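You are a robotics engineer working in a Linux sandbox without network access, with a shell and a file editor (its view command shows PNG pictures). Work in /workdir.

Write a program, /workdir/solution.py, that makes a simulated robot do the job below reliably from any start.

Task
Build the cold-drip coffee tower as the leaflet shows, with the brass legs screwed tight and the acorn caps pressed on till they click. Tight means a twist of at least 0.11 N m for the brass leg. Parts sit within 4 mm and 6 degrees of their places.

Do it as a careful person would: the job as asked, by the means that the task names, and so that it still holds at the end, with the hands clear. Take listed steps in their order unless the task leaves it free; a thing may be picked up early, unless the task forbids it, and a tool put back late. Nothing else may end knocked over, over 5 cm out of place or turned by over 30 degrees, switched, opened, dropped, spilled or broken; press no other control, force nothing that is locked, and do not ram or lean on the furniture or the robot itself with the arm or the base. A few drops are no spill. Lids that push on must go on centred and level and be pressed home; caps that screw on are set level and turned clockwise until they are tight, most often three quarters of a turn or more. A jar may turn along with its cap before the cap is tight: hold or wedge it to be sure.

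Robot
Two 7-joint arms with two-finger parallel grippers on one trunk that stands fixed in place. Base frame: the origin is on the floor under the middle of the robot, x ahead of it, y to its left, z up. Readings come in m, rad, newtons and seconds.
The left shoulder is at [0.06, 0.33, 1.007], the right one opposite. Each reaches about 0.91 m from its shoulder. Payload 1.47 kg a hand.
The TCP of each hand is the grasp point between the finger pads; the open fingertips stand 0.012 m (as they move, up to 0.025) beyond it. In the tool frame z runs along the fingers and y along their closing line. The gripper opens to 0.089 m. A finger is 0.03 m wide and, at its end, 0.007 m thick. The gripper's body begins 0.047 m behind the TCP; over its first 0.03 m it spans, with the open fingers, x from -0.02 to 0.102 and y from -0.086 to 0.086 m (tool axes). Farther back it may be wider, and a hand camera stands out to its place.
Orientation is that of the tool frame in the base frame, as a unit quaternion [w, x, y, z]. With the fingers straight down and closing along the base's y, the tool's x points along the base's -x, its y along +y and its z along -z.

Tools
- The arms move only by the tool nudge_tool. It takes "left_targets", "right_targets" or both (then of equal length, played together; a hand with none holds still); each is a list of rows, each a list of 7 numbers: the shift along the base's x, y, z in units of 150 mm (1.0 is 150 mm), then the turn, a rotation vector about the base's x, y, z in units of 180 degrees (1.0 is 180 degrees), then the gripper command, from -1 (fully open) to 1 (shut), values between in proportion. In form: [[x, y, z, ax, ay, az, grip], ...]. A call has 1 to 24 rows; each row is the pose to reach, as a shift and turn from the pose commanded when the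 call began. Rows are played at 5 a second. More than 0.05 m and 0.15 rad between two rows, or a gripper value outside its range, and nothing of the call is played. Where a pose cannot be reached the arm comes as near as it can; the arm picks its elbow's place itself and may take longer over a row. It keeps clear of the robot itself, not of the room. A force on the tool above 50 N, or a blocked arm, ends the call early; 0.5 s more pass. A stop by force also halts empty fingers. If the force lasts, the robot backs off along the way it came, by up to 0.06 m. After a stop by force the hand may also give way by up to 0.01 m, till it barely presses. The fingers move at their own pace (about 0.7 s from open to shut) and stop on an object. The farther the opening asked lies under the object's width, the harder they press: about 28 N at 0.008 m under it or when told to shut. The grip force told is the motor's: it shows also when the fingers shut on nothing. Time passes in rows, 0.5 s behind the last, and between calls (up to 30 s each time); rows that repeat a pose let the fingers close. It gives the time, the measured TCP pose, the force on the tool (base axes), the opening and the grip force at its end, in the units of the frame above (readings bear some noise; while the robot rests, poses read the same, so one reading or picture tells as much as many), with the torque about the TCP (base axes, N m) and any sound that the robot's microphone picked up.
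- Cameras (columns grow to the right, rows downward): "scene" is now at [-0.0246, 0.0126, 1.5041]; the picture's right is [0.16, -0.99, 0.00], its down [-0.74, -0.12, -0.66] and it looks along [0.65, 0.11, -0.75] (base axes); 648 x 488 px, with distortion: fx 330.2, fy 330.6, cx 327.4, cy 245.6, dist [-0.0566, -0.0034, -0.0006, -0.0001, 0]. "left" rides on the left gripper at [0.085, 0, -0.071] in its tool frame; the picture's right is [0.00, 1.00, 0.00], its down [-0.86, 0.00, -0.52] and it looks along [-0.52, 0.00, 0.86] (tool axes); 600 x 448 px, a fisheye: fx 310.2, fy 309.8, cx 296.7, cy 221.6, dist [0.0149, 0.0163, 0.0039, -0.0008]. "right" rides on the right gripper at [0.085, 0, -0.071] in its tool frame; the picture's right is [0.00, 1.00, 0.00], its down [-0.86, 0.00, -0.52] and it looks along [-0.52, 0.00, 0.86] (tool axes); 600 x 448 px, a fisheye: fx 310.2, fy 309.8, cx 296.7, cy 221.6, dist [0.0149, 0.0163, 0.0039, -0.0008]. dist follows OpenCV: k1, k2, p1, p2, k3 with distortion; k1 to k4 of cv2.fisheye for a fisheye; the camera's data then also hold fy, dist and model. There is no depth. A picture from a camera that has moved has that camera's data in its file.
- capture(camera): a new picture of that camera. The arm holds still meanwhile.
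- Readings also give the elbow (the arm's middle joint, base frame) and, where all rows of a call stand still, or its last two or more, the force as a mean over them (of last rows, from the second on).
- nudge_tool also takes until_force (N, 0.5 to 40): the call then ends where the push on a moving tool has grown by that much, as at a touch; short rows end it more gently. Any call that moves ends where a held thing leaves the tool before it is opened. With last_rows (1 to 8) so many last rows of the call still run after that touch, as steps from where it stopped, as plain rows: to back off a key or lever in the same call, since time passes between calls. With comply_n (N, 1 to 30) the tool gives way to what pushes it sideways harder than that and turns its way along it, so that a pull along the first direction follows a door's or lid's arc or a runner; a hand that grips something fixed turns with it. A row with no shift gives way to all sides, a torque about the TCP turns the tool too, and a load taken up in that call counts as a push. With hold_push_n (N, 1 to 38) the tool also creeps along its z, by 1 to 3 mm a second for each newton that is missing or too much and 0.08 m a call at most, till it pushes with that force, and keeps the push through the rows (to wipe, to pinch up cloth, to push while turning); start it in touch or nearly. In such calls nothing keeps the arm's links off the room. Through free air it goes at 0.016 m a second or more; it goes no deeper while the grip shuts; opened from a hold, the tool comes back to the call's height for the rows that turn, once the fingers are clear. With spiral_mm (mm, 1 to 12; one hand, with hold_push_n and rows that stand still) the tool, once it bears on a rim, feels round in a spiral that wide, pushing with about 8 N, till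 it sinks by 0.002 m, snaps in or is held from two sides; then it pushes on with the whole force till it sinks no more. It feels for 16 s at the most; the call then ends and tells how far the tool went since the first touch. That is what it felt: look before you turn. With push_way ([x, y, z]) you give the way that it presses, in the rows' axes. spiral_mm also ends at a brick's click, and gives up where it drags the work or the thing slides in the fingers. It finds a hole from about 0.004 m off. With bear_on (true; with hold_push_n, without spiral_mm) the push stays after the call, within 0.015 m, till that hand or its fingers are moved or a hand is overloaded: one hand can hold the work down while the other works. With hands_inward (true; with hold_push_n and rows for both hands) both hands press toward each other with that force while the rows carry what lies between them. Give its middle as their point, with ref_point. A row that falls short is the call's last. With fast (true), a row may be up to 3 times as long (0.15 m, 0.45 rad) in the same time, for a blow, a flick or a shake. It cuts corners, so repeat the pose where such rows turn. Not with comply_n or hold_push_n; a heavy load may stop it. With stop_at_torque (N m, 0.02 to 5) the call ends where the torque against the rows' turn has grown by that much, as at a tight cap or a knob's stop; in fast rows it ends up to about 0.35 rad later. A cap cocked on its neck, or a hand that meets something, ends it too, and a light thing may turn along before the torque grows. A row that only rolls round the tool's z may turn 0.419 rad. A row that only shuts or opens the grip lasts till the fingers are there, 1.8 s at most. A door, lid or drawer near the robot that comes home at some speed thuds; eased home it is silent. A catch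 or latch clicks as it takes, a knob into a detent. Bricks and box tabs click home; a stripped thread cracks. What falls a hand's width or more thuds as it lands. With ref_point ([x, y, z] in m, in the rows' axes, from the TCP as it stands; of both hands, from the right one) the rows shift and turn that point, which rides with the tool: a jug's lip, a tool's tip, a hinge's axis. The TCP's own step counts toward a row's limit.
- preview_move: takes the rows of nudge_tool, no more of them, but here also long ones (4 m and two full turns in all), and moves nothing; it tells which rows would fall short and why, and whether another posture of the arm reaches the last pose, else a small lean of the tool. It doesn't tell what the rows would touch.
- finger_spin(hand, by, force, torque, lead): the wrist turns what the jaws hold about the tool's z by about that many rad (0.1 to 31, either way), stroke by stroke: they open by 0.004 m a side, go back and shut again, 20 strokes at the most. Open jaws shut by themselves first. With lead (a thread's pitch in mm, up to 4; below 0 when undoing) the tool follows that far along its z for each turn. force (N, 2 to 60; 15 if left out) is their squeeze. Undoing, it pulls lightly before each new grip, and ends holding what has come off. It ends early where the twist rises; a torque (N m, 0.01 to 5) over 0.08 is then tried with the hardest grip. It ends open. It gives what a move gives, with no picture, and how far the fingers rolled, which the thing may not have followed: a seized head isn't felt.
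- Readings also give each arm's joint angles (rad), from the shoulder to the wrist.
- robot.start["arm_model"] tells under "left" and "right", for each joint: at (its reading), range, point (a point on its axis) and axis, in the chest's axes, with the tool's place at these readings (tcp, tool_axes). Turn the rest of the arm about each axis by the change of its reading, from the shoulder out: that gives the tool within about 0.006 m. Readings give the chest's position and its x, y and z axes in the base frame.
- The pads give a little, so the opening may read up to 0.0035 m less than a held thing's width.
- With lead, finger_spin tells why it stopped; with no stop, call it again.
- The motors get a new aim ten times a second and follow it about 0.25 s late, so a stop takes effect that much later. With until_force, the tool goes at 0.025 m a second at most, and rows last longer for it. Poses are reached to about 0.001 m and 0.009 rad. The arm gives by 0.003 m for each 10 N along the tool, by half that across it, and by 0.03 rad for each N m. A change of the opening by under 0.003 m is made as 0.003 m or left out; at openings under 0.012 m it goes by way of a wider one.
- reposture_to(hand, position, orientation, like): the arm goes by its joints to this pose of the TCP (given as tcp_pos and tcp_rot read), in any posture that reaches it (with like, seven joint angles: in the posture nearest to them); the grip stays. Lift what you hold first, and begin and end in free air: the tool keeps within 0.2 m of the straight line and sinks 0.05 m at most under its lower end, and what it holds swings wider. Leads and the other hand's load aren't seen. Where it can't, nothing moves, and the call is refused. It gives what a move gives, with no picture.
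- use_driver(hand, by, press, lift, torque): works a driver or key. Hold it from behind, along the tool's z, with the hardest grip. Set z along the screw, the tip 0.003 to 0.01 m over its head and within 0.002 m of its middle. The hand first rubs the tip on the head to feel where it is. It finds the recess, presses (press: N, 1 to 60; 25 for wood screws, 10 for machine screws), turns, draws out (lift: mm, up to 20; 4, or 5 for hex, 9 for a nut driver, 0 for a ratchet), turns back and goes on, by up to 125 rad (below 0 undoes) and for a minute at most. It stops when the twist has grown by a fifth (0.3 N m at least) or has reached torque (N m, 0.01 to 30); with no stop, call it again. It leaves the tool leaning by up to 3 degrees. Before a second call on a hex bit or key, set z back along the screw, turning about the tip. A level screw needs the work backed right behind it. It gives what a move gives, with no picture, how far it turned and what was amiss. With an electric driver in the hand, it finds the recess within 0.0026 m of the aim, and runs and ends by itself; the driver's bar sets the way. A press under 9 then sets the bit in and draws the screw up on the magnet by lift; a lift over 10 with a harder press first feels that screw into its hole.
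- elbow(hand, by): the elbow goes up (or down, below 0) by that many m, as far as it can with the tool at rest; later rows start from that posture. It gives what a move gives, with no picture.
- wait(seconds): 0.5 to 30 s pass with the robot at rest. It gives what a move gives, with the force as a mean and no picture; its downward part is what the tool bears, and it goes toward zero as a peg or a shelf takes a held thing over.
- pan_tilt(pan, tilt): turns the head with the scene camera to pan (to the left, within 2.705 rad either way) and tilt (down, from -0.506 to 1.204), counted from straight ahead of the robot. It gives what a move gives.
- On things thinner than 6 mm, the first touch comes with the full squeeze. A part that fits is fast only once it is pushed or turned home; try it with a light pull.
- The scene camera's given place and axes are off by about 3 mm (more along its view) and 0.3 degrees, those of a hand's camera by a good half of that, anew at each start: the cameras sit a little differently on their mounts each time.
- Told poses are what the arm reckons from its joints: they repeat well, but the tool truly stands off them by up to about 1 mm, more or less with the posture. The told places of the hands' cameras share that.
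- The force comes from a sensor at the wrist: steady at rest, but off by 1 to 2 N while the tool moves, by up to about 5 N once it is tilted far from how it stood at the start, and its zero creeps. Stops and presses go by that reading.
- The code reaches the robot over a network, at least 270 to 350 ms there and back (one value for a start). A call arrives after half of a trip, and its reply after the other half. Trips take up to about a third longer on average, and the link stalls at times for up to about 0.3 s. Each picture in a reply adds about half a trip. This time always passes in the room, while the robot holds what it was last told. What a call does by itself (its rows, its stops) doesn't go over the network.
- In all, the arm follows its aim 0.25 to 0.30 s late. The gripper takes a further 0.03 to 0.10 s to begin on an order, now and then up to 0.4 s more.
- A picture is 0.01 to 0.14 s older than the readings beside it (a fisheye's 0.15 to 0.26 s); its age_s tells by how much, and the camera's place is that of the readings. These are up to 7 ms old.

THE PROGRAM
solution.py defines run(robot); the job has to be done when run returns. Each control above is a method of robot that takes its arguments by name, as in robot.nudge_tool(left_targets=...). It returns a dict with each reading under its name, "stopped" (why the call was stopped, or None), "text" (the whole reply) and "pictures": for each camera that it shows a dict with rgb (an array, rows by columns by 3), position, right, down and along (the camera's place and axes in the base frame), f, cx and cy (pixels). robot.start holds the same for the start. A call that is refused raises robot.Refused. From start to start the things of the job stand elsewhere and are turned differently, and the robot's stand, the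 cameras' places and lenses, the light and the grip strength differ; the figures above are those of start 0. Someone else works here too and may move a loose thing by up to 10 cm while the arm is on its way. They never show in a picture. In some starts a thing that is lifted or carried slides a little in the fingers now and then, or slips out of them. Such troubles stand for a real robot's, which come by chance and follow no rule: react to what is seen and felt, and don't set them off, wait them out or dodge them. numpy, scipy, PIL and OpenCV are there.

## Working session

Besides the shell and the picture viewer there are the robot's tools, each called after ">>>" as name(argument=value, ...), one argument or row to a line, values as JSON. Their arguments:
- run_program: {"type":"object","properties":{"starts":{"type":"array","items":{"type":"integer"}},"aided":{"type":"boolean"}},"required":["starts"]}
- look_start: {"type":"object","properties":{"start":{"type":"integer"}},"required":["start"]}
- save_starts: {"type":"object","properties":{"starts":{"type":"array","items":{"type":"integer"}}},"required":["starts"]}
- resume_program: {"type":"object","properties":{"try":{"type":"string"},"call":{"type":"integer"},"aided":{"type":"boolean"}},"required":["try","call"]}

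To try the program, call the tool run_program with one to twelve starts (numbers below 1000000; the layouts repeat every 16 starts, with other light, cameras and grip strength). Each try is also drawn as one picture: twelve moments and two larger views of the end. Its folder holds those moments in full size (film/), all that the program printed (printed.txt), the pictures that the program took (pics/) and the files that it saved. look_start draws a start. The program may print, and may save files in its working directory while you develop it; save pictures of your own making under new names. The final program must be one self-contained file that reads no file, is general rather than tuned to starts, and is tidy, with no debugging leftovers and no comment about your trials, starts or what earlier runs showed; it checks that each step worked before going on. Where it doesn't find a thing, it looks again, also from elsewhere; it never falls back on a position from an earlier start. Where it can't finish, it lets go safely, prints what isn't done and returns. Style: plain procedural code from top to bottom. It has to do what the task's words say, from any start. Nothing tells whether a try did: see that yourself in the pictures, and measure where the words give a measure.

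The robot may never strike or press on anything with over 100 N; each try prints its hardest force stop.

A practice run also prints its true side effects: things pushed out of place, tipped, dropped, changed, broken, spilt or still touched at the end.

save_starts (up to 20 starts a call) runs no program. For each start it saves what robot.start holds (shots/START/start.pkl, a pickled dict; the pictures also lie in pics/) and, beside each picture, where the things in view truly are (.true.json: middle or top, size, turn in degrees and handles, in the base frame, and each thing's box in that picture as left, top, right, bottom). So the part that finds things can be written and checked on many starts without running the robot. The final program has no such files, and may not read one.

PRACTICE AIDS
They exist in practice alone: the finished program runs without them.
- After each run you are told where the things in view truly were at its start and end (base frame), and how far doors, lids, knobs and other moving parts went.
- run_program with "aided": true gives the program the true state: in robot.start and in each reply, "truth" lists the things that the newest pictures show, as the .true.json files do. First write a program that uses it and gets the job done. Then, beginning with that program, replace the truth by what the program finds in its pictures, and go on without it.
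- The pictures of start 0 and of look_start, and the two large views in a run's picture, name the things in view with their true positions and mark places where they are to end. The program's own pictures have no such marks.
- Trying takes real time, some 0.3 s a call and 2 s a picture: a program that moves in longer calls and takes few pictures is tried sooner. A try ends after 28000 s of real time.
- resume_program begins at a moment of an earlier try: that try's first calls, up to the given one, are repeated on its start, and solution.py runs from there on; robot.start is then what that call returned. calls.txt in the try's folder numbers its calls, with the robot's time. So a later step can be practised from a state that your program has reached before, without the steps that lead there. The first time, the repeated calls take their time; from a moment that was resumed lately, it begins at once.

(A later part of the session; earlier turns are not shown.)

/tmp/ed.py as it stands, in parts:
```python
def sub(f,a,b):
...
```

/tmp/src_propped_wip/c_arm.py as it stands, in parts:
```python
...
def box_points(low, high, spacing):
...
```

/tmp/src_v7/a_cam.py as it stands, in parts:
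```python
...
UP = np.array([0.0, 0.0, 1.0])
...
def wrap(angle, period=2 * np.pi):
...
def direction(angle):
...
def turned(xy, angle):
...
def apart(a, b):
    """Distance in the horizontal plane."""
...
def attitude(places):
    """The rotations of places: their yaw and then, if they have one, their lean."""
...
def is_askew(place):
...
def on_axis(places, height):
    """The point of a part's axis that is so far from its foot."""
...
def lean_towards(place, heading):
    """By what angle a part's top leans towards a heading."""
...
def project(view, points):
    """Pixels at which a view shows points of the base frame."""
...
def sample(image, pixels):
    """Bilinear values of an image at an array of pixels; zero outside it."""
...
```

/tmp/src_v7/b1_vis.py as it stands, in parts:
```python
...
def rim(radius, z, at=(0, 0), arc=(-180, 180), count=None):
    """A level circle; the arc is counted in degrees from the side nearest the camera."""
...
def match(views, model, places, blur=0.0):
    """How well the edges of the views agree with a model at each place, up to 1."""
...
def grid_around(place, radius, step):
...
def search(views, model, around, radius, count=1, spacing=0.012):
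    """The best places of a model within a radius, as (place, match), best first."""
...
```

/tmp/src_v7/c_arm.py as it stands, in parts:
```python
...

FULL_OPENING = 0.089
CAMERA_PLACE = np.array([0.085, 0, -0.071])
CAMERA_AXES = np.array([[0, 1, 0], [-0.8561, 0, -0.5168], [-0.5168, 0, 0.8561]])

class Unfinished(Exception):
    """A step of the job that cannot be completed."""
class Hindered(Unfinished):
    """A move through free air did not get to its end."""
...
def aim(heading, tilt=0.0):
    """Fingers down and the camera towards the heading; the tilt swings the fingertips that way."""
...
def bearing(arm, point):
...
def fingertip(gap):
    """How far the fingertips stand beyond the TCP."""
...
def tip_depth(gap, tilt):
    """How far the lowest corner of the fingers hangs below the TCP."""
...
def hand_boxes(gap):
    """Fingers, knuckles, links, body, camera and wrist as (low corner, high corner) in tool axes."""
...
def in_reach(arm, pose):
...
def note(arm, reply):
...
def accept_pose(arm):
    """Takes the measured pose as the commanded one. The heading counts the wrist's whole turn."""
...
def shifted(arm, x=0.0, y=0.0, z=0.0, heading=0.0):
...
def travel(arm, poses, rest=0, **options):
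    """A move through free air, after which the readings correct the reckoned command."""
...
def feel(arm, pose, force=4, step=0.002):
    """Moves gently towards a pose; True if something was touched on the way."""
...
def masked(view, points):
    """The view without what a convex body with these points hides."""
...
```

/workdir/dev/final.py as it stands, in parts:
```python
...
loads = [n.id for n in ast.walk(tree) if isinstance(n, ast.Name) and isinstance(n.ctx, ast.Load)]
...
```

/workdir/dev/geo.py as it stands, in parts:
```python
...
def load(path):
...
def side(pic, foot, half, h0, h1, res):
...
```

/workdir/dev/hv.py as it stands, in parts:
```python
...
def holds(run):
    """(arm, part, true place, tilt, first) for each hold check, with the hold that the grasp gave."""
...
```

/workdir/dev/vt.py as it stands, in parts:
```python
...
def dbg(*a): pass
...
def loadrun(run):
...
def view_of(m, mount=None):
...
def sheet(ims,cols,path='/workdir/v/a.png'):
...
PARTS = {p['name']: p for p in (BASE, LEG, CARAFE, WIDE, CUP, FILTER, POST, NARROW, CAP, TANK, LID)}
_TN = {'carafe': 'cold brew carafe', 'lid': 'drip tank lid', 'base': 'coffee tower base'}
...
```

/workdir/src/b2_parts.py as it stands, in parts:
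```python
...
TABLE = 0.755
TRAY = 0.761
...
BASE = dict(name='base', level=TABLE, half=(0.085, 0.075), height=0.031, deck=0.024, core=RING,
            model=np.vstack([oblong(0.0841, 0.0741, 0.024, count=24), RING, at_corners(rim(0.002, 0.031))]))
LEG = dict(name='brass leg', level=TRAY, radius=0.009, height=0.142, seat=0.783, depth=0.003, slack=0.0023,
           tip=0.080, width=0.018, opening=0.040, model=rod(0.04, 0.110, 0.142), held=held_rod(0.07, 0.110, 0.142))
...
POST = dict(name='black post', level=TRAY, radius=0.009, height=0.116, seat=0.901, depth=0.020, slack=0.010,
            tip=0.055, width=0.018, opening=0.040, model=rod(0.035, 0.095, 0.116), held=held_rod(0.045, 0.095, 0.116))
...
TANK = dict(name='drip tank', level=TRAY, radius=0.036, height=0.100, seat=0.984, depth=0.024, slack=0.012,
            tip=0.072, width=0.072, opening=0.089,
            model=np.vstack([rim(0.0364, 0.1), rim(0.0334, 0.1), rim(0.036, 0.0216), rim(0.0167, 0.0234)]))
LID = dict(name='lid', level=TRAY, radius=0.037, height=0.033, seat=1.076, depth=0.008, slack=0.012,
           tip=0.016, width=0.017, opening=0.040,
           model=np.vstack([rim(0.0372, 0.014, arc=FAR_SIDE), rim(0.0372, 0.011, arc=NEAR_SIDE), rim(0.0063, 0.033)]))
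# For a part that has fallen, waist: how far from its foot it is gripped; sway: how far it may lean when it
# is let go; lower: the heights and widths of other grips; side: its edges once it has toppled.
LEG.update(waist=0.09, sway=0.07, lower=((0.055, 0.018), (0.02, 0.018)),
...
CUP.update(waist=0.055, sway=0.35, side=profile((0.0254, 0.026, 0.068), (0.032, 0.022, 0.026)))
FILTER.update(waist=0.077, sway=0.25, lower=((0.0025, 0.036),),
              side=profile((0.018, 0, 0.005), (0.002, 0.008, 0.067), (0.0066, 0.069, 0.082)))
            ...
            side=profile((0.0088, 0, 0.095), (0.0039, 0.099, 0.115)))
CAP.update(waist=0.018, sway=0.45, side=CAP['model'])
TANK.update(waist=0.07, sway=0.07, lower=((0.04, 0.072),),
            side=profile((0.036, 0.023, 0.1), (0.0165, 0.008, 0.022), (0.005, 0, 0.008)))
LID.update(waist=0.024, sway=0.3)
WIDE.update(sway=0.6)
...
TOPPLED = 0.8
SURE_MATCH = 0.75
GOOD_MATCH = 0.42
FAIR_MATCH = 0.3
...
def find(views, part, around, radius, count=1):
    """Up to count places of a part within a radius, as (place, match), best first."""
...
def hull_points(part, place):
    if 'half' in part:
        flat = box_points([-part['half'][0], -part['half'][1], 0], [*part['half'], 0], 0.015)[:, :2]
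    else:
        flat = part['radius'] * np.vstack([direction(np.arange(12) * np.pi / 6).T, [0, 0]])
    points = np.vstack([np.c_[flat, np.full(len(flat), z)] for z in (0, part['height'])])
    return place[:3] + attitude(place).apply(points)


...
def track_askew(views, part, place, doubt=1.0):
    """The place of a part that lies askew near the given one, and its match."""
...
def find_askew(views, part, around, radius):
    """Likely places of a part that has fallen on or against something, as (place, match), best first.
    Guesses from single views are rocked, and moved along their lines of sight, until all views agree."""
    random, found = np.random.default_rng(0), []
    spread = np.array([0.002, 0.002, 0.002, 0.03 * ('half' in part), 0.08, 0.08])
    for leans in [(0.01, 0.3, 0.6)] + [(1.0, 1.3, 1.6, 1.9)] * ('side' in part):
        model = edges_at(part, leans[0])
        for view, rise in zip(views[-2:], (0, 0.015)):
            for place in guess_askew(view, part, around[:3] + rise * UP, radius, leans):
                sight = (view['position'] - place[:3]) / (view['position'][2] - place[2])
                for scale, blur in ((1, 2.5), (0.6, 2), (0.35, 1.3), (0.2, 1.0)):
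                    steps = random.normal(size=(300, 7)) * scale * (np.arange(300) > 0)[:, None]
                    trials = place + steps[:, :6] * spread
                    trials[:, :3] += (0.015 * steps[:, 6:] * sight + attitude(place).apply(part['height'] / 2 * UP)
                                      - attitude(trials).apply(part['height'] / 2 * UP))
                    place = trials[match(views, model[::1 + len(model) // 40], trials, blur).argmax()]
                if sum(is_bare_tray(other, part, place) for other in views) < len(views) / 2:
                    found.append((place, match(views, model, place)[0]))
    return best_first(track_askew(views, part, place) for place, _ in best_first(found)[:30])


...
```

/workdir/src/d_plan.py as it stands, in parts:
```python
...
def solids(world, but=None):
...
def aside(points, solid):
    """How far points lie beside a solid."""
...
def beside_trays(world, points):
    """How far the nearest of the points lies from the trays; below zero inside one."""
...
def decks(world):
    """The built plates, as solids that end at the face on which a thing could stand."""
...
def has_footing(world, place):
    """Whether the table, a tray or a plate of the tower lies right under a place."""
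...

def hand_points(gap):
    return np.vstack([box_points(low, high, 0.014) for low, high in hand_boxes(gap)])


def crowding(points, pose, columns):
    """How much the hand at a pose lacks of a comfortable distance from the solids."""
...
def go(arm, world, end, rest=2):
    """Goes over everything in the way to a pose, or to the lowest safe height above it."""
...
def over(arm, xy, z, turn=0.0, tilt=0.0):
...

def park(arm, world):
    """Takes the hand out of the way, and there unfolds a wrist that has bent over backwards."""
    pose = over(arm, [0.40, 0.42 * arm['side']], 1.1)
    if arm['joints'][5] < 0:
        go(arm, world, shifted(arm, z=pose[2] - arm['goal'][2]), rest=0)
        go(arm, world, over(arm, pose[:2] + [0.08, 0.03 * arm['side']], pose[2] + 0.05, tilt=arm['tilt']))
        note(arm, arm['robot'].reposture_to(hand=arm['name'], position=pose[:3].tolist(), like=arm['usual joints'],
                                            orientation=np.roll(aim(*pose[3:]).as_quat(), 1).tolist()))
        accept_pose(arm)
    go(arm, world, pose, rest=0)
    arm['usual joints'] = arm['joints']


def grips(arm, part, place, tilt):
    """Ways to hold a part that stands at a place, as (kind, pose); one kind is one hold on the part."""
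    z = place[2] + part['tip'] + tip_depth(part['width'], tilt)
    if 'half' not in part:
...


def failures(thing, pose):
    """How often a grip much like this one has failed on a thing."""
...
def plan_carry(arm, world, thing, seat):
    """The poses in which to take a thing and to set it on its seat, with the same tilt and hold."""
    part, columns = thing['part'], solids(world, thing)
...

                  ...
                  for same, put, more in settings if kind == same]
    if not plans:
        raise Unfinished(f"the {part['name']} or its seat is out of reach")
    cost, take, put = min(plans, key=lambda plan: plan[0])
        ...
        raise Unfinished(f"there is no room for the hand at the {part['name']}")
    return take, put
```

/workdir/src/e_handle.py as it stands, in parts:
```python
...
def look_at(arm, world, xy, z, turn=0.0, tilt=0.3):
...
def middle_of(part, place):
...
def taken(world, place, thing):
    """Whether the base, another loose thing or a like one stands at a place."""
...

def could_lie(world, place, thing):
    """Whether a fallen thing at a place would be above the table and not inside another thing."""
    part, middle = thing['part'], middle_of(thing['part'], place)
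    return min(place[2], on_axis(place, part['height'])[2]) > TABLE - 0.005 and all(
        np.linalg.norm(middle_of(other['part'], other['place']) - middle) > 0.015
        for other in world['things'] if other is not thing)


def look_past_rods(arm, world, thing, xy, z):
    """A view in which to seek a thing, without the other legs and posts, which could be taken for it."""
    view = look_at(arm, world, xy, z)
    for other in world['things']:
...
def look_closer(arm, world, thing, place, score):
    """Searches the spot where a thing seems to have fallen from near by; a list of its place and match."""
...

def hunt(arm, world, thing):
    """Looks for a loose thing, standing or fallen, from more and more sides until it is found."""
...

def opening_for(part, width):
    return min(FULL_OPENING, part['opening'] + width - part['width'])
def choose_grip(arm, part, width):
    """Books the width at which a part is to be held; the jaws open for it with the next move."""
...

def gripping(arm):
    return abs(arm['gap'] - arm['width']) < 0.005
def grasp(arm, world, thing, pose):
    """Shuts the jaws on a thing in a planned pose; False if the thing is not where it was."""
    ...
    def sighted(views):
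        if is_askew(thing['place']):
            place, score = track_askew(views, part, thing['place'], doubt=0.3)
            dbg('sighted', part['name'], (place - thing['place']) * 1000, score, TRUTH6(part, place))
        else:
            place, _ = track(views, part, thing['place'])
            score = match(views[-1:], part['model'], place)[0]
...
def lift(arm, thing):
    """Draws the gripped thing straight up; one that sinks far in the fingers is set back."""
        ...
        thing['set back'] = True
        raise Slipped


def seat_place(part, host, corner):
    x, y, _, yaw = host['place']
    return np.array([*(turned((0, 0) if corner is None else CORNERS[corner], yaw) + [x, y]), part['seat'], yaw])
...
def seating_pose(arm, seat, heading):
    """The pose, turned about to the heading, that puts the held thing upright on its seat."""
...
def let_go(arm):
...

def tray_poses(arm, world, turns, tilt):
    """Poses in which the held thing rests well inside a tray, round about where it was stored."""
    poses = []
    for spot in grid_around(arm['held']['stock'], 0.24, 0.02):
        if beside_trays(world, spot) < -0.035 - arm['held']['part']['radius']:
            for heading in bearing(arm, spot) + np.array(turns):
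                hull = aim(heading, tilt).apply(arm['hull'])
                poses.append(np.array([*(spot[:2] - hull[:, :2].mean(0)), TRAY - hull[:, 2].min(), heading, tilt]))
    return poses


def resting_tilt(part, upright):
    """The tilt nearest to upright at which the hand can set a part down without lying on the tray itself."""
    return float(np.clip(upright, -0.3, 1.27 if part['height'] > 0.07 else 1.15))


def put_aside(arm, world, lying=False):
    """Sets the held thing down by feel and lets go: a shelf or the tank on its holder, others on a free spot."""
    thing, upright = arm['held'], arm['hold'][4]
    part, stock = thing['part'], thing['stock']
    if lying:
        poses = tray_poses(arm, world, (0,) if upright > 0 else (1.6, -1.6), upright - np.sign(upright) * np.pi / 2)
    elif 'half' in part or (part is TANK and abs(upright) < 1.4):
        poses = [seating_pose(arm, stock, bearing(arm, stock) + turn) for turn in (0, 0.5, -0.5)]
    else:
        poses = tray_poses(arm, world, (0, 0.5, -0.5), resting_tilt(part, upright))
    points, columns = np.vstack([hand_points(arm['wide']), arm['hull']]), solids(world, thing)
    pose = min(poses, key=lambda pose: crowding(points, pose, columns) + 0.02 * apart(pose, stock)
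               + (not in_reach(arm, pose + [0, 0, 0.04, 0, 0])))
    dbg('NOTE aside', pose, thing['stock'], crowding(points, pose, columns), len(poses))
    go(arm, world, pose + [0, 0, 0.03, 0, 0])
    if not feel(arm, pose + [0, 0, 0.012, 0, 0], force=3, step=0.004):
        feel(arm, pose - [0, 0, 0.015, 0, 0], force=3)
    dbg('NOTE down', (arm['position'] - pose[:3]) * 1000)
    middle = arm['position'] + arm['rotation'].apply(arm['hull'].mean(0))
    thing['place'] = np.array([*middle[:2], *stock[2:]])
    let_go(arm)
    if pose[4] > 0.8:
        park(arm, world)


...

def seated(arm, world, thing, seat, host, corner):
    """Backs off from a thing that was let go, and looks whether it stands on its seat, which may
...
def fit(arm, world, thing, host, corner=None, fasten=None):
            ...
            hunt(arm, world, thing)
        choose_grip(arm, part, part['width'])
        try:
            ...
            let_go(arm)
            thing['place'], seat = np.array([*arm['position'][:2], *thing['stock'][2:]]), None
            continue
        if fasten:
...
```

```bash
cd /workdir && cat dev/vt.py | head -50; cat dev/drops.py | head -30; grep -h "until_force" runs/03[3-4]*/log.txt runs/039*/log.txt runs/040*/log.txt | grep -c "out of reach"; grep -h -A1 "aside" runs/040_start{14,16,21,22}/log.txt | grep -c aside;  grep -h "NOTE down" runs/040_start{14,17,20,21,22}/log.txt | awk '{print $NF}' | tr '\n' ' '
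```

```text
import sys, json, glob, os, pickle, time
for _f in sorted(glob.glob('/workdir/src/*.py')): exec(open(_f).read())
np.set_printoptions(precision=4, suppress=True, linewidth=200)
def dbg(*a): pass
def loadpic(path):
    d = json.load(open(path[:-4] + '.json'))
    for k in ('position', 'right', 'down', 'along', 'dist'): d[k] = np.array(d[k], float)
    d['rgb'] = cv2.imread(path)[..., ::-1].copy()
    return d
class Fake:
    def __init__(s, pic): s.pic = pic
    def capture(s, camera): return {'pictures': {camera: s.pic}}
def loadrun(run):
    run = '/workdir/runs/' + run
    M = pickle.load(open(run + '/meta.pkl', 'rb')); F = [f for f in sorted(glob.glob(run + '/pics/*.png'), key=lambda f: int(os.path.basename(f).split('_')[0])) if not os.path.basename(f).startswith('000')]
    assert len(M) == len(F), (len(M), len(F))
    for m, f in zip(M, F): m['file'] = f
    return M
def view_of(m, mount=None):
    pic = loadpic(m['file'])
    if m['cam'] == 'scene': return prepare(pic)
    arm = {'name': m['cam'], 'robot': Fake(pic), 'heard': '', 'mount': np.zeros(6) if mount is None else mount}
    note(arm, m['read']); return look(arm)
def true(M, name):
    T = {}
    for m in M:
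        for t in m['truth']:
            if t['name'] == name: T[tuple(t['centre'])] = np.array([*t['centre'][:2], t['foot_top_z'][0], np.radians(t['yaw'])])
    return list(T.values())
def draw(view, items, zoom=4, pad=12, size=None):
    ms=[outline(view,m,p) for m,p in items]
    allp=np.vstack([m[0][0] for m in ms]); H,W=view['rgb'].shape[:2]
    lo=np.clip(allp.min(0)-pad,0,[W-20,H-20]).astype(int); hi=np.clip(allp.max(0)+pad,20,[W,H]).astype(int)
    if size:
        c=(lo+hi)/2; half=max(hi-lo)/2; zoom=size/(2*half); lo=c-half
        im=cv2.warpAffine(view['rgb'],np.array([[zoom,0,-lo[0]*zoom],[0,zoom,-lo[1]*zoom]]),(size,size),flags=cv2.INTER_CUBIC)
    else:
        im=cv2.warpAffine(view['rgb'],np.array([[zoom,0,-lo[0]*zoom],[0,zoom,-lo[1]*zoom]],float),tuple(((hi-lo)*zoom).astype(int)),flags=cv2.INTER_CUBIC)
    for (mid,n),col in zip(ms,[(255,0,255),(0,255,0),(0,255,255),(255,255,0)]*20):
        for p in mid[0]: cv2.circle(im,tuple(int(x) for x in np.clip(np.round((p-lo)*zoom*16),-1e6,1e6)),18,col,-1,cv2.LINE_AA,4)
    return im
def sheet(ims,cols,path='/workdir/v/a.png'):
    h=max(i.shape[0] for i in ims); w=max(i.shape[1] for i in ims)
    ims=[np.pad(i,((0,h-i.shape[0]),(0,w-i.shape[1]),(0,0))) for i in ims]
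    while len(ims)%cols: ims.append(ims[0]*0)
    cv2.imwrite(path,np.vstack([np.hstack(ims[i:i+cols]) for i in range(0,len(ims),cols)])[...,::-1])
import re
PARTS = {p['name']: p for p in (BASE, LEG, CARAFE, WIDE, CUP, FILTER, POST, NARROW, CAP, TANK, LID)}
_TN = {'carafe': 'cold brew carafe', 'lid': 'drip tank lid', 'base': 'coffee tower base'}
def events(run, kind):
exec(open('/workdir/dev/vt.py').read())
RUNS = ['037_start0', '037_start2', '037_start5', '037_start6', '038_start1', '038_start3', '038_start4', '038_start12']
def cases():
    for run in RUNS:
        M = loadrun(run)
        for k, r in enumerate(pickle.load(open(f'/workdir/runs/{run}/records.pkl', 'rb'))):
            part = PARTS[r['part']]; ms = M[r['first']:r['first'] + 4]
            name = _TN.get(r['part'], r['part'])
            before = [t['centre'] for m in M[:r['first'] - 1] for t in m['truth'] if t['name'] == name]
            T = {tuple(t['centre']): t for m in ms for t in m['truth'] if t['name'] == name}
            new = [t for t in T.values() if min(np.linalg.norm(np.array(t['centre']) - b) for b in before) > 0.002] or list(T.values())
            t = min(new, key=lambda t: apart(t['centre'], r['around'])) if new else None
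            w = pickle.loads(r['world'])
            for th in w['things']: th['part'] = PARTS[th['part']]
            yield dict(id=f'{run[2]}{run[9:]}.{k}', part=part, ms=ms, truth=t, all=list(T.values()), world=w, thing=w['things'][r['index']], **{k: r[k] for k in ('around', 'mount')})
1
25
78.6808] 0.7293] -0.0708] 3.4288] ] -0.3484] -0.8316] 13.1228] 0.5086] ] -0.4417] 3.0707] 1.9747] 2.5241] 3.3141] 
```

```bash
cd /workdir && cat > /tmp/e2.py <<'EOF'
exec(open('/tmp/ed.py').read())
import os; os.chdir('/workdir/src'); E='e_handle.py'; F='f_steps.py'; D='d_plan.py'; B='b2_parts.py'; C='c_arm.py'
def between(f, a, b, new):
    s=open(f).read(); i=s.index(a); j=s.index(b, i); open(f,'w').write(s[:i]+new+s[j:])
# feeling: a row out of reach is no touch
sub(C,'''        raise Slipped
    return touched
''','''        raise Slipped
    if touched and not arm['stopped'] and np.linalg.norm(arm['position'] - pose[:3]) > 0.01:
        raise Hindered(f"the {arm['name']} arm was stopped: out of reach")
    return touched
''')
sub(D,'''def hand_points(gap):
    return np.vstack([box_points(low, high, 0.014) for low, high in hand_boxes(gap)])
''','''def hand_points(gap, turn=0.0):
    """Points of the hand in tool axes. The wrist stays towards the shoulder when the hand turns."""
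    *hand, wrist = [box_points(low, high, 0.014) for low, high in hand_boxes(gap)]
    return np.vstack([*hand, Rotation.from_rotvec(turn * UP).apply(wrist)])
''')
between(D,'def park(','def grips(','''def reposture(arm, pose, like):
    note(arm, arm['robot'].reposture_to(hand=arm['name'], position=pose[:3].tolist(), like=like,
                                        orientation=np.roll(aim(*pose[3:]).as_quat(), 1).tolist()))
    accept_pose(arm)


def park(arm, world):
    """Takes the hand out of the way, and there unfolds a wrist that has bent over backwards."""
    pose = over(arm, [0.40, 0.42 * arm['side']], 1.1)
    if arm['joints'][5] < 0:
        go(arm, world, shifted(arm, z=pose[2] - arm['goal'][2]), rest=0)
        go(arm, world, over(arm, pose[:2] + [0.08, 0.03 * arm['side']], pose[2] + 0.05, tilt=arm['tilt']))
    else:
        go(arm, world, pose, rest=0)
    if arm['joints'][5] < 0 or abs(arm['joints'][6]) > 1.5:
        reposture(arm, pose, arm['usual joints'])
        go(arm, world, pose, rest=0)
    arm['usual joints'] = arm['joints']


def bend_back(arm, world, tilt):
    """Bends the wrist over backwards, out of the way of everything, for work with a nearly level hand."""
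    park(arm, world)
    reposture(arm, over(arm, [0.6, 0.45 * arm['side']], 1.05, tilt=tilt), [*arm['joints'][:4], 0.0, -0.9, 0.0])


''')
sub(D,'''    """The poses in which to take a thing and to set it on its seat, with the same tilt and hold."""''',
'''    """The poses in which to take a thing and to set it on its seat, with the same tilt and hold;
    None if the hand has no room for that."""''')
between(D,"    if not plans:\n","    return take, put",'''    cost, take, put = min(plans, key=lambda plan: plan[0], default=(np.inf, None, None))
    dbg('plan', part['name'], cost, 'take', take, 'put', put)
''')
sub(D,"    return take, put","    return (take, put) if cost < (2 if thing.get('hunted') and not thing.get('moved') else 5) else None")
sub(B,"flat = part['radius'] * np.vstack([direction(np.arange(12) * np.pi / 6).T, [0, 0]])",
"ring = part['radius'] * direction(np.arange(12) * np.pi / 6).T\n        flat = np.vstack([ring, ring[::2] / 2, [0, 0]])")
# hunting
between(E,'def could_lie','def look_past_rods','''def could_lie(world, place, thing):
    """Whether a fallen thing at a place would rest on the table or the tower, and not inside another thing."""
    part, middle = thing['part'], middle_of(thing['part'], place)
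    low = hull_points(part, place)[:, 2].min()
    on_tower = any(aside(middle[None], deck)[0] < 0.005 and -0.045 < low - deck[3] < 0.03 for deck in decks(world))
    return min(place[2], on_axis(place, part['height'])[2]) > TABLE - 0.005 and (low < TRAY + 0.05 or on_tower) and all(
        np.linalg.norm(middle_of(other['part'], other['place']) - middle) > 0.015
        for other in world['things'] if other is not thing)


''')
between(E,'def hunt(','def opening_for','''def fallen_places(world, views, thing, around, radius):
    """The likeliest spots, on the table or the tower, where the views show a thing askew; best first."""
    part, spots = thing['part'], []
    areas = [(np.array([*around[:2], TRAY]), radius)]
    areas += [(np.array([*deck[0][:2], deck[3]]), 0.09) for deck in decks(world)[1:] if apart(deck[0], around) < 0.15]
    for place, score in best_first(item for area in areas for item in find_askew(views, part, *area)):
        if could_lie(world, place, thing) and all(
                apart(middle_of(part, place), middle_of(part, other)) > 0.03 for other, _ in spots):
            spots.append((place, score))
    return spots[:3]


def hunt(arm, world, thing):
    """Looks for a loose thing, standing or fallen, from more and more sides until it is found."""
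    part, around = thing['part'], thing['place']
    if is_askew(around):
        around = np.array([*middle_of(part, around)[:2], TRAY, 0])
    height = max(1.0, around[2] + 0.17)
    floors = {TRAY, TABLE, *(deck[3] for deck in decks(world) if apart(deck[0], around) < 0.15)}
    perches = {around[2], part['level']} - floors
    views, dismissed = [look_past_rods(arm, world, thing, around[:2] - [0.03, 0], height)], []
    for x, y, radius in ((-0.09, 0.08, 0.125), (-0.09, -0.08, 0.2), (0.04, 0, 0.2), (0.04, -0.1 * arm['side'], 0.3)):
        views = views[-2:] + [look_past_rods(arm, world, thing, around[:2] + [x, y], height)]
        found = best_first(item for level in floors | perches
                           for item in find(views, part, np.array([*around[:2], level, 0]), radius, 5)
                           if (level in perches or has_footing(world, item[0])) and not taken(world, item[0], thing))
        standing = found[0][1] if found else 0
        dbg('hunt', part['name'], standing, found and found[0][0])
        for place, score in fallen_places(world, views, thing, around, radius) * (
                standing < SURE_MATCH and part is not BASE):
            dbg('hunt askew', score, middle_of(part, place), TRUTH6(part, place))
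            if score > max(GOOD_MATCH, standing + 0.03) and all(apart(place, other) > 0.01 for other in dismissed):
                found = best_first(found + look_closer(arm, world, thing, place, score))
                dismissed.append(place)
                if found and is_askew(found[0][0]) and found[0][1] > GOOD_MATCH + 0.06:
                    break
        if found and found[0][1] > GOOD_MATCH + 0.06:
            thing.update(place=found[0][0], hunted=True)
            return
    raise Unfinished(f"the {part['name']} cannot be found")


''')
sub(E,'''        for place, score in fallen_places(world, views, thing, around, radius) * (
                standing < SURE_MATCH and part is not BASE):
''','''        doubtful = standing < SURE_MATCH and part is not BASE
        for place, score in fallen_places(world, views, thing, around, radius) if doubtful else ():
''')
between(E,'def opening_for','def gripping','''def choose_grip(arm, width, opening):
    """Books the width at which a part is to be held; the jaws open for it with the next move."""
    arm.update(width=width, wide=opening, opening=opening)


''')
sub(E,"choose_grip(arm, part, part['width'])","choose_grip(arm, part['width'], part['opening'])")
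between(E,'def tray_poses','def seated','''def tray_poses(arm, world, turns, tilt):
    """Poses in which the held thing rests well inside a tray, round about where it was stored."""
    poses = []
    for spot in grid_around(arm['held']['stock'], 0.24, 0.02):
        if beside_trays(world, spot) < -0.02 - arm['held']['part']['radius']:
            for heading in bearing(arm, spot) + np.array(turns):
                hull = aim(heading, tilt).apply(arm['hull'])
                poses.append(np.array([*(spot[:2] - hull[:, :2].mean(0)), TRAY - hull[:, 2].min(), heading, tilt]))
    return poses


def resting_tilt(part, upright):
    """The tilt nearest to upright at which the hand can set a part down without lying on the tray itself."""
    return float(np.clip(upright, -0.45, 1.27 if part['height'] > 0.07 else 1.15))


def place_at(arm, pose):
    """The place that the held thing has when the hand is at a pose."""
    hold = arm['hold']
    turn = aim(*pose[3:]) * aim(0, hold[4]).inv()
    lean = (hold[4] - pose[4]) * direction(pose[3] + np.pi / 2)
    return np.array([*(pose[:3] + turn.apply(hold[:3])), pose[3] + hold[3], *lean])


def resting_poses(arm, world, lying):
    """Poses in which to set the held thing down, best first: a shelf or the tank on its holder, others on a
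    free spot. One that stays lying is laid so that the next grip can stand it up."""
    thing, upright = arm['held'], arm['hold'][4]
    part, stock = thing['part'], thing['stock']
    if lying:
        poses = tray_poses(arm, world, (0, 1.0, -1.0, 1.8, -1.8), upright - np.sign(upright) * np.pi / 2)
    elif 'half' in part or (part is TANK and abs(upright) < 1.4):
        poses = [seating_pose(arm, stock, bearing(arm, stock) + turn) for turn in (0, 0.5, -0.5)]
    else:
        poses = tray_poses(arm, world, (0, 0.5, -0.5), resting_tilt(part, upright))
    columns = solids(world, thing)

    def cost(pose):
        hand = hand_points(arm['wide'], (pose[3] - bearing(arm, pose)) * (pose[4] < 0.8))
        return (crowding(hand, pose, columns) + 3 * crowding(arm['hull'], pose, columns) + 0.02 * apart(pose, stock)
                + (not in_reach(arm, pose + [0, 0, 0.04, 0, 0])))

    poses.sort(key=cost)
    if lying:
        return sorted(poses[:60], key=lambda pose: cost(pose) + min(
            [way[0] for way in rated_grips(arm, world, thing, place_at(arm, pose)) if way[3]], default=1))
    return poses


def put_aside(arm, world, lying=False):
    """Sets the held thing down by feel and lets go. A spot where it meets something early is given up."""
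    thing, refused = arm['held'], []
    for pose in resting_poses(arm, world, lying):
        if any(apart(pose, other) < 0.035 for other in refused):
            continue
        dbg('NOTE aside', pose, lying)
        if refused:
            travel(arm, [shifted(arm, z=0.03)], step=0.01)
        if pose[4] > 0.8 and arm['joints'][5] > 0:
            bend_back(arm, world, pose[4])
        go(arm, world, pose + [0, 0, 0.03, 0, 0])
        if not gripping(arm):
            raise Slipped
        if not feel(arm, pose + [0, 0, 0.012, 0, 0], force=3, step=0.004):
            feel(arm, pose - [0, 0, 0.015, 0, 0], force=3)
        dbg('NOTE down', (arm['position'] - pose[:3]) * 1000)
        refused.append(pose)
        if arm['position'][2] < pose[2] + 0.01 or len(refused) > 4:
            break
    middle = arm['position'] + arm['rotation'].apply(arm['hull'].mean(0))
    thing.update(place=np.array([*middle[:2], *thing['stock'][2:]]), moved=True)
    let_go(arm)
    if arm['tilt'] > 0.8:
        park(arm, world)


def askew_grips(arm, part, place):
    """Ways to hold a part that has fallen, as (pose, width, whether the hand can then set it upright)."""
    length, across, axis = attitude(place).as_matrix().T
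    if 'half' in part:
        reach, rise = (part['half'][1] - part['width'] / 2) * across, 0.002 - abs(across[2]) * part['width'] / 2
        spots = [(place[:3] + side * reach + rise * UP, part['width'], True) for side in (1, -1)]
        headings = np.arctan2(length[1], length[0]) + np.array([0, np.pi])
    elif axis[2] > 0.995:
        spots = [(on_axis(place, part['tip']), part['width'], True)]
        headings = np.arange(16) * np.pi / 8
    else:
        spots = [(on_axis(place, height) - min(0.012, width / 2 - 0.002) * UP, width, height == part['waist'])
                 for height, width in [(part['waist'], part['width']), *part.get('lower', ())]]
        headings = np.arctan2(axis[1], axis[0]) + np.arange(16) * np.pi / 8
        headings = headings[abs(axis[:2] @ direction(headings + np.pi / 2)) < 0.12]
    ways = []
    for tip, width, high in spots:
        for heading in bearing(arm, tip) + wrap(headings - bearing(arm, tip)):
            lean = lean_towards(place, heading)
            for tilt in set(np.clip([-0.3, -0.15, 0.0, 0.25, 0.5, -lean], -part.get('back', 0.45), 0.7)):
                xy = tip[:2] - fingertip(width) * np.sin(tilt) * direction(heading)
                stands = high and abs(resting_tilt(part, tilt + lean) - tilt - lean) < part['sway']
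                if stands or abs(lean) > TOPPLED:
                    ways.append((np.array([*xy, tip[2] + tip_depth(width, tilt), heading, tilt]), width, stands))
    return ways


def rated_grips(arm, world, thing, place):
    """The ways to hold a fallen thing that are in reach, as (cost, pose, width, whether it can be set upright)."""
    columns, ways = solids(world, thing), []
    for pose, width, stands in askew_grips(arm, thing['part'], place):
        turn, upright = pose[3] - bearing(arm, pose), abs(pose[4] + lean_towards(place, pose[3]))
        if abs(turn) < 2.8 and in_reach(arm, pose + [0, 0, 0.04, 0, 0]):
            cost = crowding(hand_points(width + SNUG, turn), pose, columns) + 0.04 * failures(thing, pose)
            cost += 0.002 * abs(turn) + (0.03 * upright if stands else 0.11 + 0.02 * abs(pose[4]))
            ways.append((cost, pose, width, stands))
    return sorted(ways, key=lambda way: way[0])


def stand_up(arm, world, thing):
    """Takes a thing that has fallen or is hemmed in, and sets it down upright in the open. One that cannot be
    gripped for that is only laid somewhere handier."""
    ways = rated_grips(arm, world, thing, thing['place'])
    dbg('NOTE askew', [(round(float(way[0]), 3), np.round(way[1], 3).tolist(), *way[2:]) for way in ways[:2]])
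    if not ways or ways[0][0] > 0.5:
        raise Unfinished(f"there is no room for the hand at the {thing['part']['name']}")
    _, pose, width, stands = ways[0]
    choose_grip(arm, width, min(FULL_OPENING, width + SNUG))
    if grasp(arm, world, thing, pose):
        lift(arm, thing)
        put_aside(arm, world, lying=not stands)


''')
sub(E,'''            if is_askew(thing['place']):
                stand_up(arm, world, thing)
                continue
            take, put = plan_carry(arm, world, thing, seat_place(part, host, corner))
''','''            plan = not is_askew(thing['place']) and plan_carry(arm, world, thing, seat_place(part, host, corner))
            if not plan:
                stand_up(arm, world, thing)
                continue
            take, put = plan
''')
sub(E,"            thing['place'], seat = np.array([*arm['position'][:2], *thing['stock'][2:]]), None\n",
"            thing.update(place=np.array([*arm['position'][:2], *thing['stock'][2:]]), moved=False)\n            seat = None\n")
sub(C,"FULL_OPENING = 0.089\n","FULL_OPENING = 0.089\nSNUG = 0.014\n")
sub(B,"# is let go; lower: the heights and widths of other grips; side: its edges once it has toppled.",
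"# is let go; back: how far the hand may tilt backwards; lower: the heights and widths of other grips;\n# side: its edges once it has toppled.")
sub(B,"FILTER.update(waist=0.077, sway=0.25,","FILTER.update(waist=0.077, sway=0.25, back=0.3,")
sub(B,"CAP.update(waist=0.018, sway=0.45,","CAP.update(waist=0.018, sway=0.45, back=0.15,")
EOF
python3 /tmp/e2.py && python3 dev/final.py
cat > /tmp/t10.py <<'EOF'
exec(open('/workdir/dev/vt.py').read())
def TRUTH6(*a): return ''
def hunts(run):
    """first hunt after each drop: section, part, capture indices, around"""
    L=open(f'/workdir/runs/{run}/log.txt').read().split('\n'); sec=None; out=[]
    for i,l in enumerate(L):
        if '=====' in l: sec=l.split()[2]
        m=re.search(r'NOTE dropped (.*) (\S+) \[(.*)\]',l)
        if m:
            caps=[]; 
            for k in range(i,len(L)):
                c=re.search(r'capture \w+ #(\d+)',L[k])
                if c: caps.append(int(c[1]))
                if '> closer' in L[k]: caps=caps[:-2]
                if '> plan' in L[k] or 'NOTE askew' in L[k] or 'Unfinished' in L[k]: break
            out.append((sec,m[1],caps,np.array(m[3].split(),float)))
    return out
def case(run, want):
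    M=loadrun(run); S=pickle.load(open(f'/workdir/runs/{run}/saves.pkl','rb'))
    for sec,name,caps,at in hunts(run):
        if not re.search(want,name): continue
        s=S[sec]; w=pickle.loads(s['world']); part=PARTS[name]
        for t in w['things']: t['part']=PARTS[t['part']]
        loose=[t for t in w['things'] if t['part'] is part and not t['built']]
        sh=np.array([0.06,0.33 if M[caps[0]]['cam']=='left' else -0.33])
        loose.sort(key=lambda t: apart(t['place'],sh)); thing=loose[0 if part is LEG else -1]
        mount=s['arms'][M[caps[0]]['cam']=='right']['mount']
        T=[t for i in caps for t in M[i]['truth'] if t['name']==_TN.get(name,name) and all(np.linalg.norm(middle_of(o['part'],o['place'])-t['centre'])>0.006 for o in w['things'] if o is not thing)]
        def V(i):
            v=view_of(M[i],mount)
            for o in w['things']:
                if o is not thing and (o['part'] is LEG or o['part'] is POST) and apart(o['place'],v['position'])<0.35: v=masked(v,hull_points({**o['part'],'radius':0.011},o['place']))
            return v
        yield dict(run=run,part=part,world=w,thing=thing,around=np.array([*at[:2],TRAY,0]),views=[V(i) for i in caps],truth=T[0] if T else None,caps=caps)
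if __name__=='__main__' and len(sys.argv)>2:
  for run in sys.argv[2:]:
    for c in case(run,sys.argv[1]):
        t=c['truth']; print(run,c['part']['name'],t and (np.round(t['centre'],3),t['tilt']),len(c['views']))
        for k,radius in list(enumerate((0.125,0.2,0.2)))[:len(c['views'])-1]:
            t0=time.time(); R=fallen_places(c['world'],c['views'][max(0,k-1):k+2],c['thing'],c['around'],radius)
            print('  ',k,'%.0fs'%(time.time()-t0),[('%.2f'%s,t and round(1000*np.linalg.norm(middle_of(c['part'],p)-t['centre'])),round(np.degrees(np.linalg.norm(p[4:])))) for p,s in R])
EOF
(python3 /tmp/t10.py 'post' 040_start13 040_start20 > /tmp/o1 2>&1 & python3 /tmp/t10.py 'filter|lid' 040_start20 040_start17 040_start14 > /tmp/o2 2>&1; wait); cat /tmp/o1 /tmp/o2
```

```text
1649 lines
040_start13 black post (array([ 0.552, -0.009,  0.77 ]), 90) 4
   0 40s [('0.56', 111, 19), ('0.55', 8, 63), ('0.53', 148, 104)]
   1 62s [('0.61', 1, 91), ('0.51', 116, 69), ('0.48', 75, 20)]
   2 56s [('0.56', 74, 20), ('0.54', 124, 18), ('0.53', 110, 92)]
040_start20 black post (array([ 0.616, -0.029,  0.794]), 57) 4
   0 30s [('0.54', 131, 70), ('0.52', 156, 65), ('0.46', 127, 103)]
   1 60s [('0.59', 207, 82), ('0.52', 111, 91), ('0.48', 208, 66)]
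   2 57s [('0.59', 212, 90), ('0.59', 198, 20), ('0.51', 156, 17)]
040_start20 stem filter (array([ 0.583, -0.071,  0.77 ]), 102) 2
   0 20s [('0.57', 9, 91), ('0.45', 107, 43), ('0.41', 91, 17)]
040_start17 lid (array([ 0.654, -0.101,  0.772]), 148) 3
   0 4s [('0.45', 8, 10), ('0.37', 166, 25), ('0.31', 71, 45)]
   1 7s [('0.52', 11, 31), ('0.46', 251, 52), ('0.35', 220, 46)]
040_start14 stem filter (array([ 0.501, -0.137,  0.802]), 0) 2
   0 17s [('0.74', 1, 0), ('0.38', 163, 58), ('0.36', 137, 16)]
040_start14 lid (array([0.794, 0.034, 0.772]), 148) 4
   0 5s [('0.31', 163, 36), ('0.27', 328, 44), ('0.23', 278, 43)]
   1 9s [('0.42', 382, 52), ('0.37', 262, 52), ('0.34', 75, 49)]
   2 8s [('0.33', 377, 41), ('0.32', 5, 27), ('0.32', 164, 58)]
```

```bash
cd /workdir && cat > /tmp/t11.py <<'EOF'
import sys; sys.argv=sys.argv[:1]
exec(open('/tmp/t10.py').read())
ims=[]
for run,want in (('040_start20','post'),('040_start13','post'),('040_start17','lid')):
    for c in case(run,want):
        for v in (c['views']+c['views'])[:4]:
            p=project(v,np.array(c['truth']['centre']))
            z=1.6
            im=cv2.warpAffine(v['rgb'],np.array([[z,0,150-p[0]*z],[0,z,150-p[1]*z]]),(300,300),flags=cv2.INTER_CUBIC)
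            cv2.circle(im,(150,150),3,(255,0,255),1); ims.append(im)
sheet(ims,4)
EOF
python3 /tmp/t11.py
```

```text
(no output)
```

View /workdir/v/a.png

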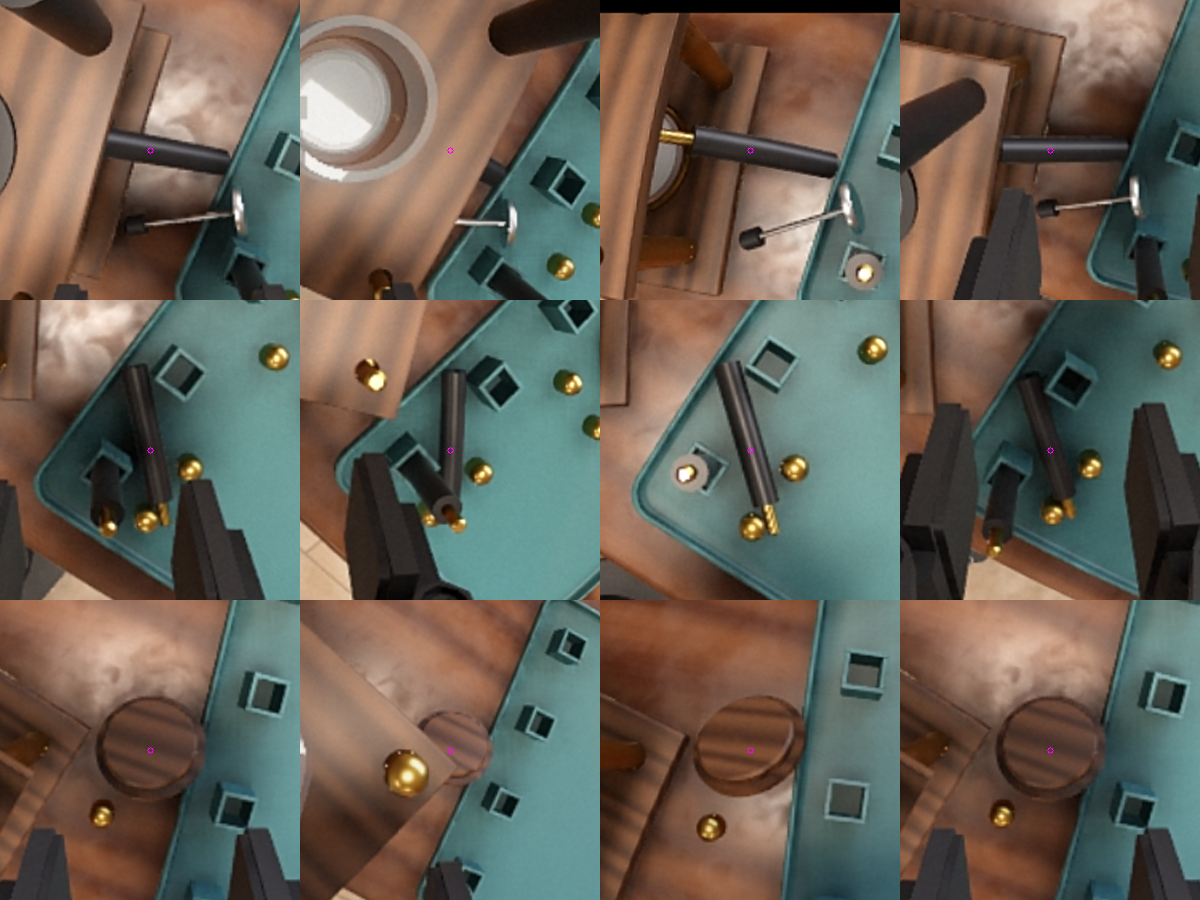

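```bash
cd /workdir && cat > /tmp/e3.py <<'EOF'
exec(open('/tmp/ed.py').read())
import os; os.chdir('/workdir/src'); E='e_handle.py'; F='f_steps.py'; D='d_plan.py'; B='b2_parts.py'; C='c_arm.py'
def between(f, a, b, new):
    s=open(f).read(); i=s.index(a); j=s.index(b, i); open(f,'w').write(s[:i]+new+s[j:])
between(E,'def look_past_rods','def fallen_places','''def screened(world, views, thing, level):
    """The views in which to seek a thing on a level: without the tower's shelves above that, which hide it,
    and without the other legs and posts, which could be taken for it."""
    for other in world['things']:
        part, place = other['part'], other['place']
        if other is not thing and (part is LEG or part is POST):
            hull = hull_points({**part, 'radius': 0.011}, place)
        elif other['built'] and 'deck' in part and place[2] > level + 0.02:
            hull = hull_points({**part, 'half': np.add(part['half'], 0.002)}, place)
        else:
            continue
        views = [masked(view, hull) if apart(view['position'], place) < 0.35 else view for view in views]
    return views


def look_closer(arm, world, thing, place, score):
    """Searches the spot where a thing seems to have fallen from near by; a list of its place and match."""
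    part, middle, tower = thing['part'], middle_of(thing['part'], place), decks(world)[0][0]
    away = np.arctan2(*(middle[:2] - tower[:2])[::-1])
    beside = 0.06 < apart(middle, tower) < 0.2
    stands = [turned((0.03, y), away) if beside else (0, y) for y in (0.055, -0.055)]
    views = screened(world, [look_at(arm, world, middle[:2] + stand - [0.06, 0], middle[2] + 0.14) for stand in stands],
                     thing, middle[2])
    found = find_askew(views, part, np.array([*middle[:2], hull_points(part, place)[:, 2].min() - 0.005]), 0.035)
    found.append(track_askew(views, part, place))
    dbg('closer', [(round(score, 2), np.round((middle_of(part, other) - middle) * 1000), round(np.degrees(np.linalg.norm(other[4:])))) for other, score in best_first(found)[:1]], TRUTH6(part, best_first(found)[0][0]))
    return [(other, max(near, score) if near > FAIR_MATCH and apart(middle_of(part, other), middle) < 0.006 else near)
            for other, near in best_first(item for item in found if could_lie(world, item[0], thing))[:1]]


''')
sub(E,'''    for place, score in best_first(item for area in areas for item in find_askew(views, part, *area)):
''','''    for place, score in best_first(item for middle, reach in areas for item in
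                                   find_askew(screened(world, views, thing, middle[2]), part, middle, reach)):
''')
sub(E,"[look_past_rods(arm, world, thing, around[:2] - [0.03, 0], height)]","[look_at(arm, world, around[:2] - [0.03, 0], height)]")
sub(E,"[look_past_rods(arm, world, thing, around[:2] + [x, y], height)]","[look_at(arm, world, around[:2] + [x, y], height)]")
sub(E,'''                           for item in find(views, part, np.array([*around[:2], level, 0]), radius, 5)
''','''                           for item in find(screened(world, views, thing, level), part,
                                            np.array([*around[:2], level, 0]), radius, 5)
''')
sub(E,'''        spots = [(on_axis(place, height) - min(0.012, width / 2 - 0.002) * UP, width, height == part['waist'])
                 for height, width in [(part['waist'], part['width']), *part.get('lower', ())]]
''','''        holds = [(part['waist'], part['width'])] * (part is not LID or bool(axis[2] > 0)) + part.get('lower', [])
        spots = [(on_axis(place, height) - min(0.012, width / 2 - 0.002) * UP, width, height == holds[0][0])
                 for height, width in holds]
''')
s=open(B).read()
import re
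s=re.sub(r"lower=\((.*?),?\),(\s+)side", lambda m: "lower=["+m[1]+"],"+m[2]+"side", s)
open(B,'w').write(s)
sub(B,"LID.update(waist=0.024, sway=0.3)","LID.update(waist=0.024, sway=1.15, lower=[(0.011, 0.074)], leans=(2.58,),\n           side=np.vstack([rim(0.0325, 0), rim(0.0372, 0.008)]))")
sub(B,"[(1.0, 1.3, 1.6, 1.9)] * ('side' in part)","[part.get('leans', (1.0, 1.3, 1.6, 1.9))] * ('side' in part)")
sub(B,"# side: its edges once it has toppled.","# side: its edges once it has toppled; leans: how it then lies, if not on its side.")
EOF
python3 /tmp/e3.py && python3 dev/final.py; grep -n "lower=" src/b2_parts.py
python3 - <<'EOF'
s=open('/tmp/t10.py').read()
i=s.index("            for o in w['things']:\n                if o is not thing and (o"); j=s.index("            return v")
open('/tmp/t10.py','w').write(s[:i]+s[j:])
EOF
(python3 /tmp/t10.py 'post' 040_start13 040_start20 > /tmp/o1 2>&1 & python3 /tmp/t10.py 'filter|lid' 040_start20 040_start17 040_start14 > /tmp/o2 2>&1; wait); cat /tmp/o1 /tmp/o2
```

```text
1663 lines
86:LEG.update(waist=0.09, sway=0.07, lower=[(0.055, 0.018), (0.02, 0.018)],
88:CARAFE.update(waist=0.076, sway=0.3, lower=[(0.025, 0.072)], side=profile((0.036, 0, 0.049), (0.0267, 0.0645, 0.08)))
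90:FILTER.update(waist=0.077, sway=0.25, back=0.3, lower=[(0.0025, 0.036)],
92:POST.update(waist=0.075, sway=0.08, lower=[(0.045, 0.018), (0.015, 0.018)],
95:TANK.update(waist=0.07, sway=0.07, lower=[(0.04, 0.072)],
97:LID.update(waist=0.024, sway=1.15, lower=[(0.011, 0.074)], leans=(2.58,),
040_start13 black post (array([ 0.552, -0.009,  0.77 ]), 90) 4
   0 41s [('0.61', 124, 56), ('0.57', 8, 63), ('0.57', 111, 19)]
   1 70s [('0.62', 163, 83), ('0.61', 1, 91), ('0.55', 138, 67)]
   2 65s [('0.65', 1, 90), ('0.58', 113, 92), ('0.52', 145, 65)]
040_start20 black post (array([ 0.616, -0.029,  0.794]), 57) 4
   0 34s [('0.87', 3, 59), ('0.54', 131, 74), ('0.49', 155, 59)]
   1 58s [('0.78', 1, 58), ('0.59', 207, 82), ('0.51', 66, 88)]
   2 59s [('0.72', 1, 58), ('0.59', 212, 91), ('0.57', 191, 18)]
040_start20 stem filter (array([ 0.583, -0.071,  0.77 ]), 102) 2
   0 20s [('0.61', 1, 102), ('0.45', 107, 43), ('0.41', 91, 17)]
040_start17 lid (array([ 0.654, -0.101,  0.772]), 148) 3
   0 8s [('0.63', 2, 148), ('0.38', 167, 24), ('0.30', 73, 153)]
   1 16s [('0.62', 2, 151), ('0.36', 227, 43), ('0.34', 179, 39)]
040_start14 stem filter (array([ 0.501, -0.137,  0.802]), 0) 2
   0 18s [('0.74', 1, 0), ('0.38', 163, 58), ('0.36', 137, 16)]
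040_start14 lid (array([0.794, 0.034, 0.772]), 148) 4
   0 9s [('0.32', 268, 4), ('0.32', 325, 142), ('0.31', 162, 40)]
   1 17s [('0.60', 242, 60), ('0.55', 283, 142), ('0.35', 17, 156)]
   2 16s [('0.74', 282, 147)]
```

```bash
cd /workdir && cat > /tmp/t12.py <<'EOF'
exec(open('/workdir/dev/vt.py').read())
import glob
for run in sorted(os.path.basename(d) for d in glob.glob('/workdir/runs/040_*')+glob.glob('/workdir/runs/039_*')):
    M=loadrun(run); R=[];W=[];K=[]
    for m in [m for m in M if m['cam']=='right'][4:40]:
        v=view_of(m); img=v['rgb'].astype(np.float32)
        for t in m['truth']:
            c=np.array(t['centre'])
            if t['tilt'] or apart(c,v['position'])>0.2 or apart(c,v['position'])<0.05: continue
            p=c+{'black post':0.017,'stem filter':0.034}.get(t['name'],0)*UP
            if t['name']=='coffee tower base': p=np.array([c[0]+0.11,c[1],TABLE])
            px=project(v,p[None])
            if sample(v['clear'],px)[0]<0.99: continue
            r,g,b=sample(img,px)[0]+4
            {'black post':R,'stem filter':K,'coffee tower base':W}.get(t['name'],[]).append(r/b)
    f=lambda a,q: np.round(np.percentile(a,q),2) if a else ''
    print(run[4:],'post',f(R,[50,90]),'knob',f(K,[50,90]),'wood',f(W,[10,50]))
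EOF
python3 /tmp/t12.py
```

```text
start0 post [0.95 1.18] knob [1.14 1.18] wood [1.57 2.24]
start1 post [1.04 1.32] knob [1.13 1.21] wood [1.36 1.46]
start12 post [1.01 1.46] knob [1.14 1.15] wood [2.77 2.84]
start2 post [1.17 1.25] knob [1.18 1.2 ] wood [1.62 1.89]
start3 post [1.2  1.55] knob [1.18 1.25] wood [2.27 2.35]
start4 post [1.11 1.52] knob [0.94 1.1 ] wood [1.33 1.41]
start5 post [1.02 1.25] knob [1.08 1.15] wood [1.37 1.49]
start6 post [1.06 1.32] knob [1.11 1.19] wood [1.48 1.95]
start13 post [1.1 1.2] knob [1.18 1.22] wood [2.22 2.24]
start14 post [0.92 1.2 ] knob [0.99 1.06] wood [1.46 2.08]
start16 post [0.89 1.08] knob [0.98 1.04] wood [1.36 2.  ]
start17 post [0.92 1.23] knob [1.1  1.21] wood [1.52 2.25]
start18 post [1.07 1.2 ] knob [0.95 1.05] wood [2.09 2.17]
start20 post [1.12 1.37] knob [1.12 1.14] wood [1.39 1.41]
start21 post [1.12 1.28] knob [1.2  1.22] wood [1.71 2.2 ]
start22 post [0.76 0.96] knob [0.87 0.96] wood [1.28 1.37]
```

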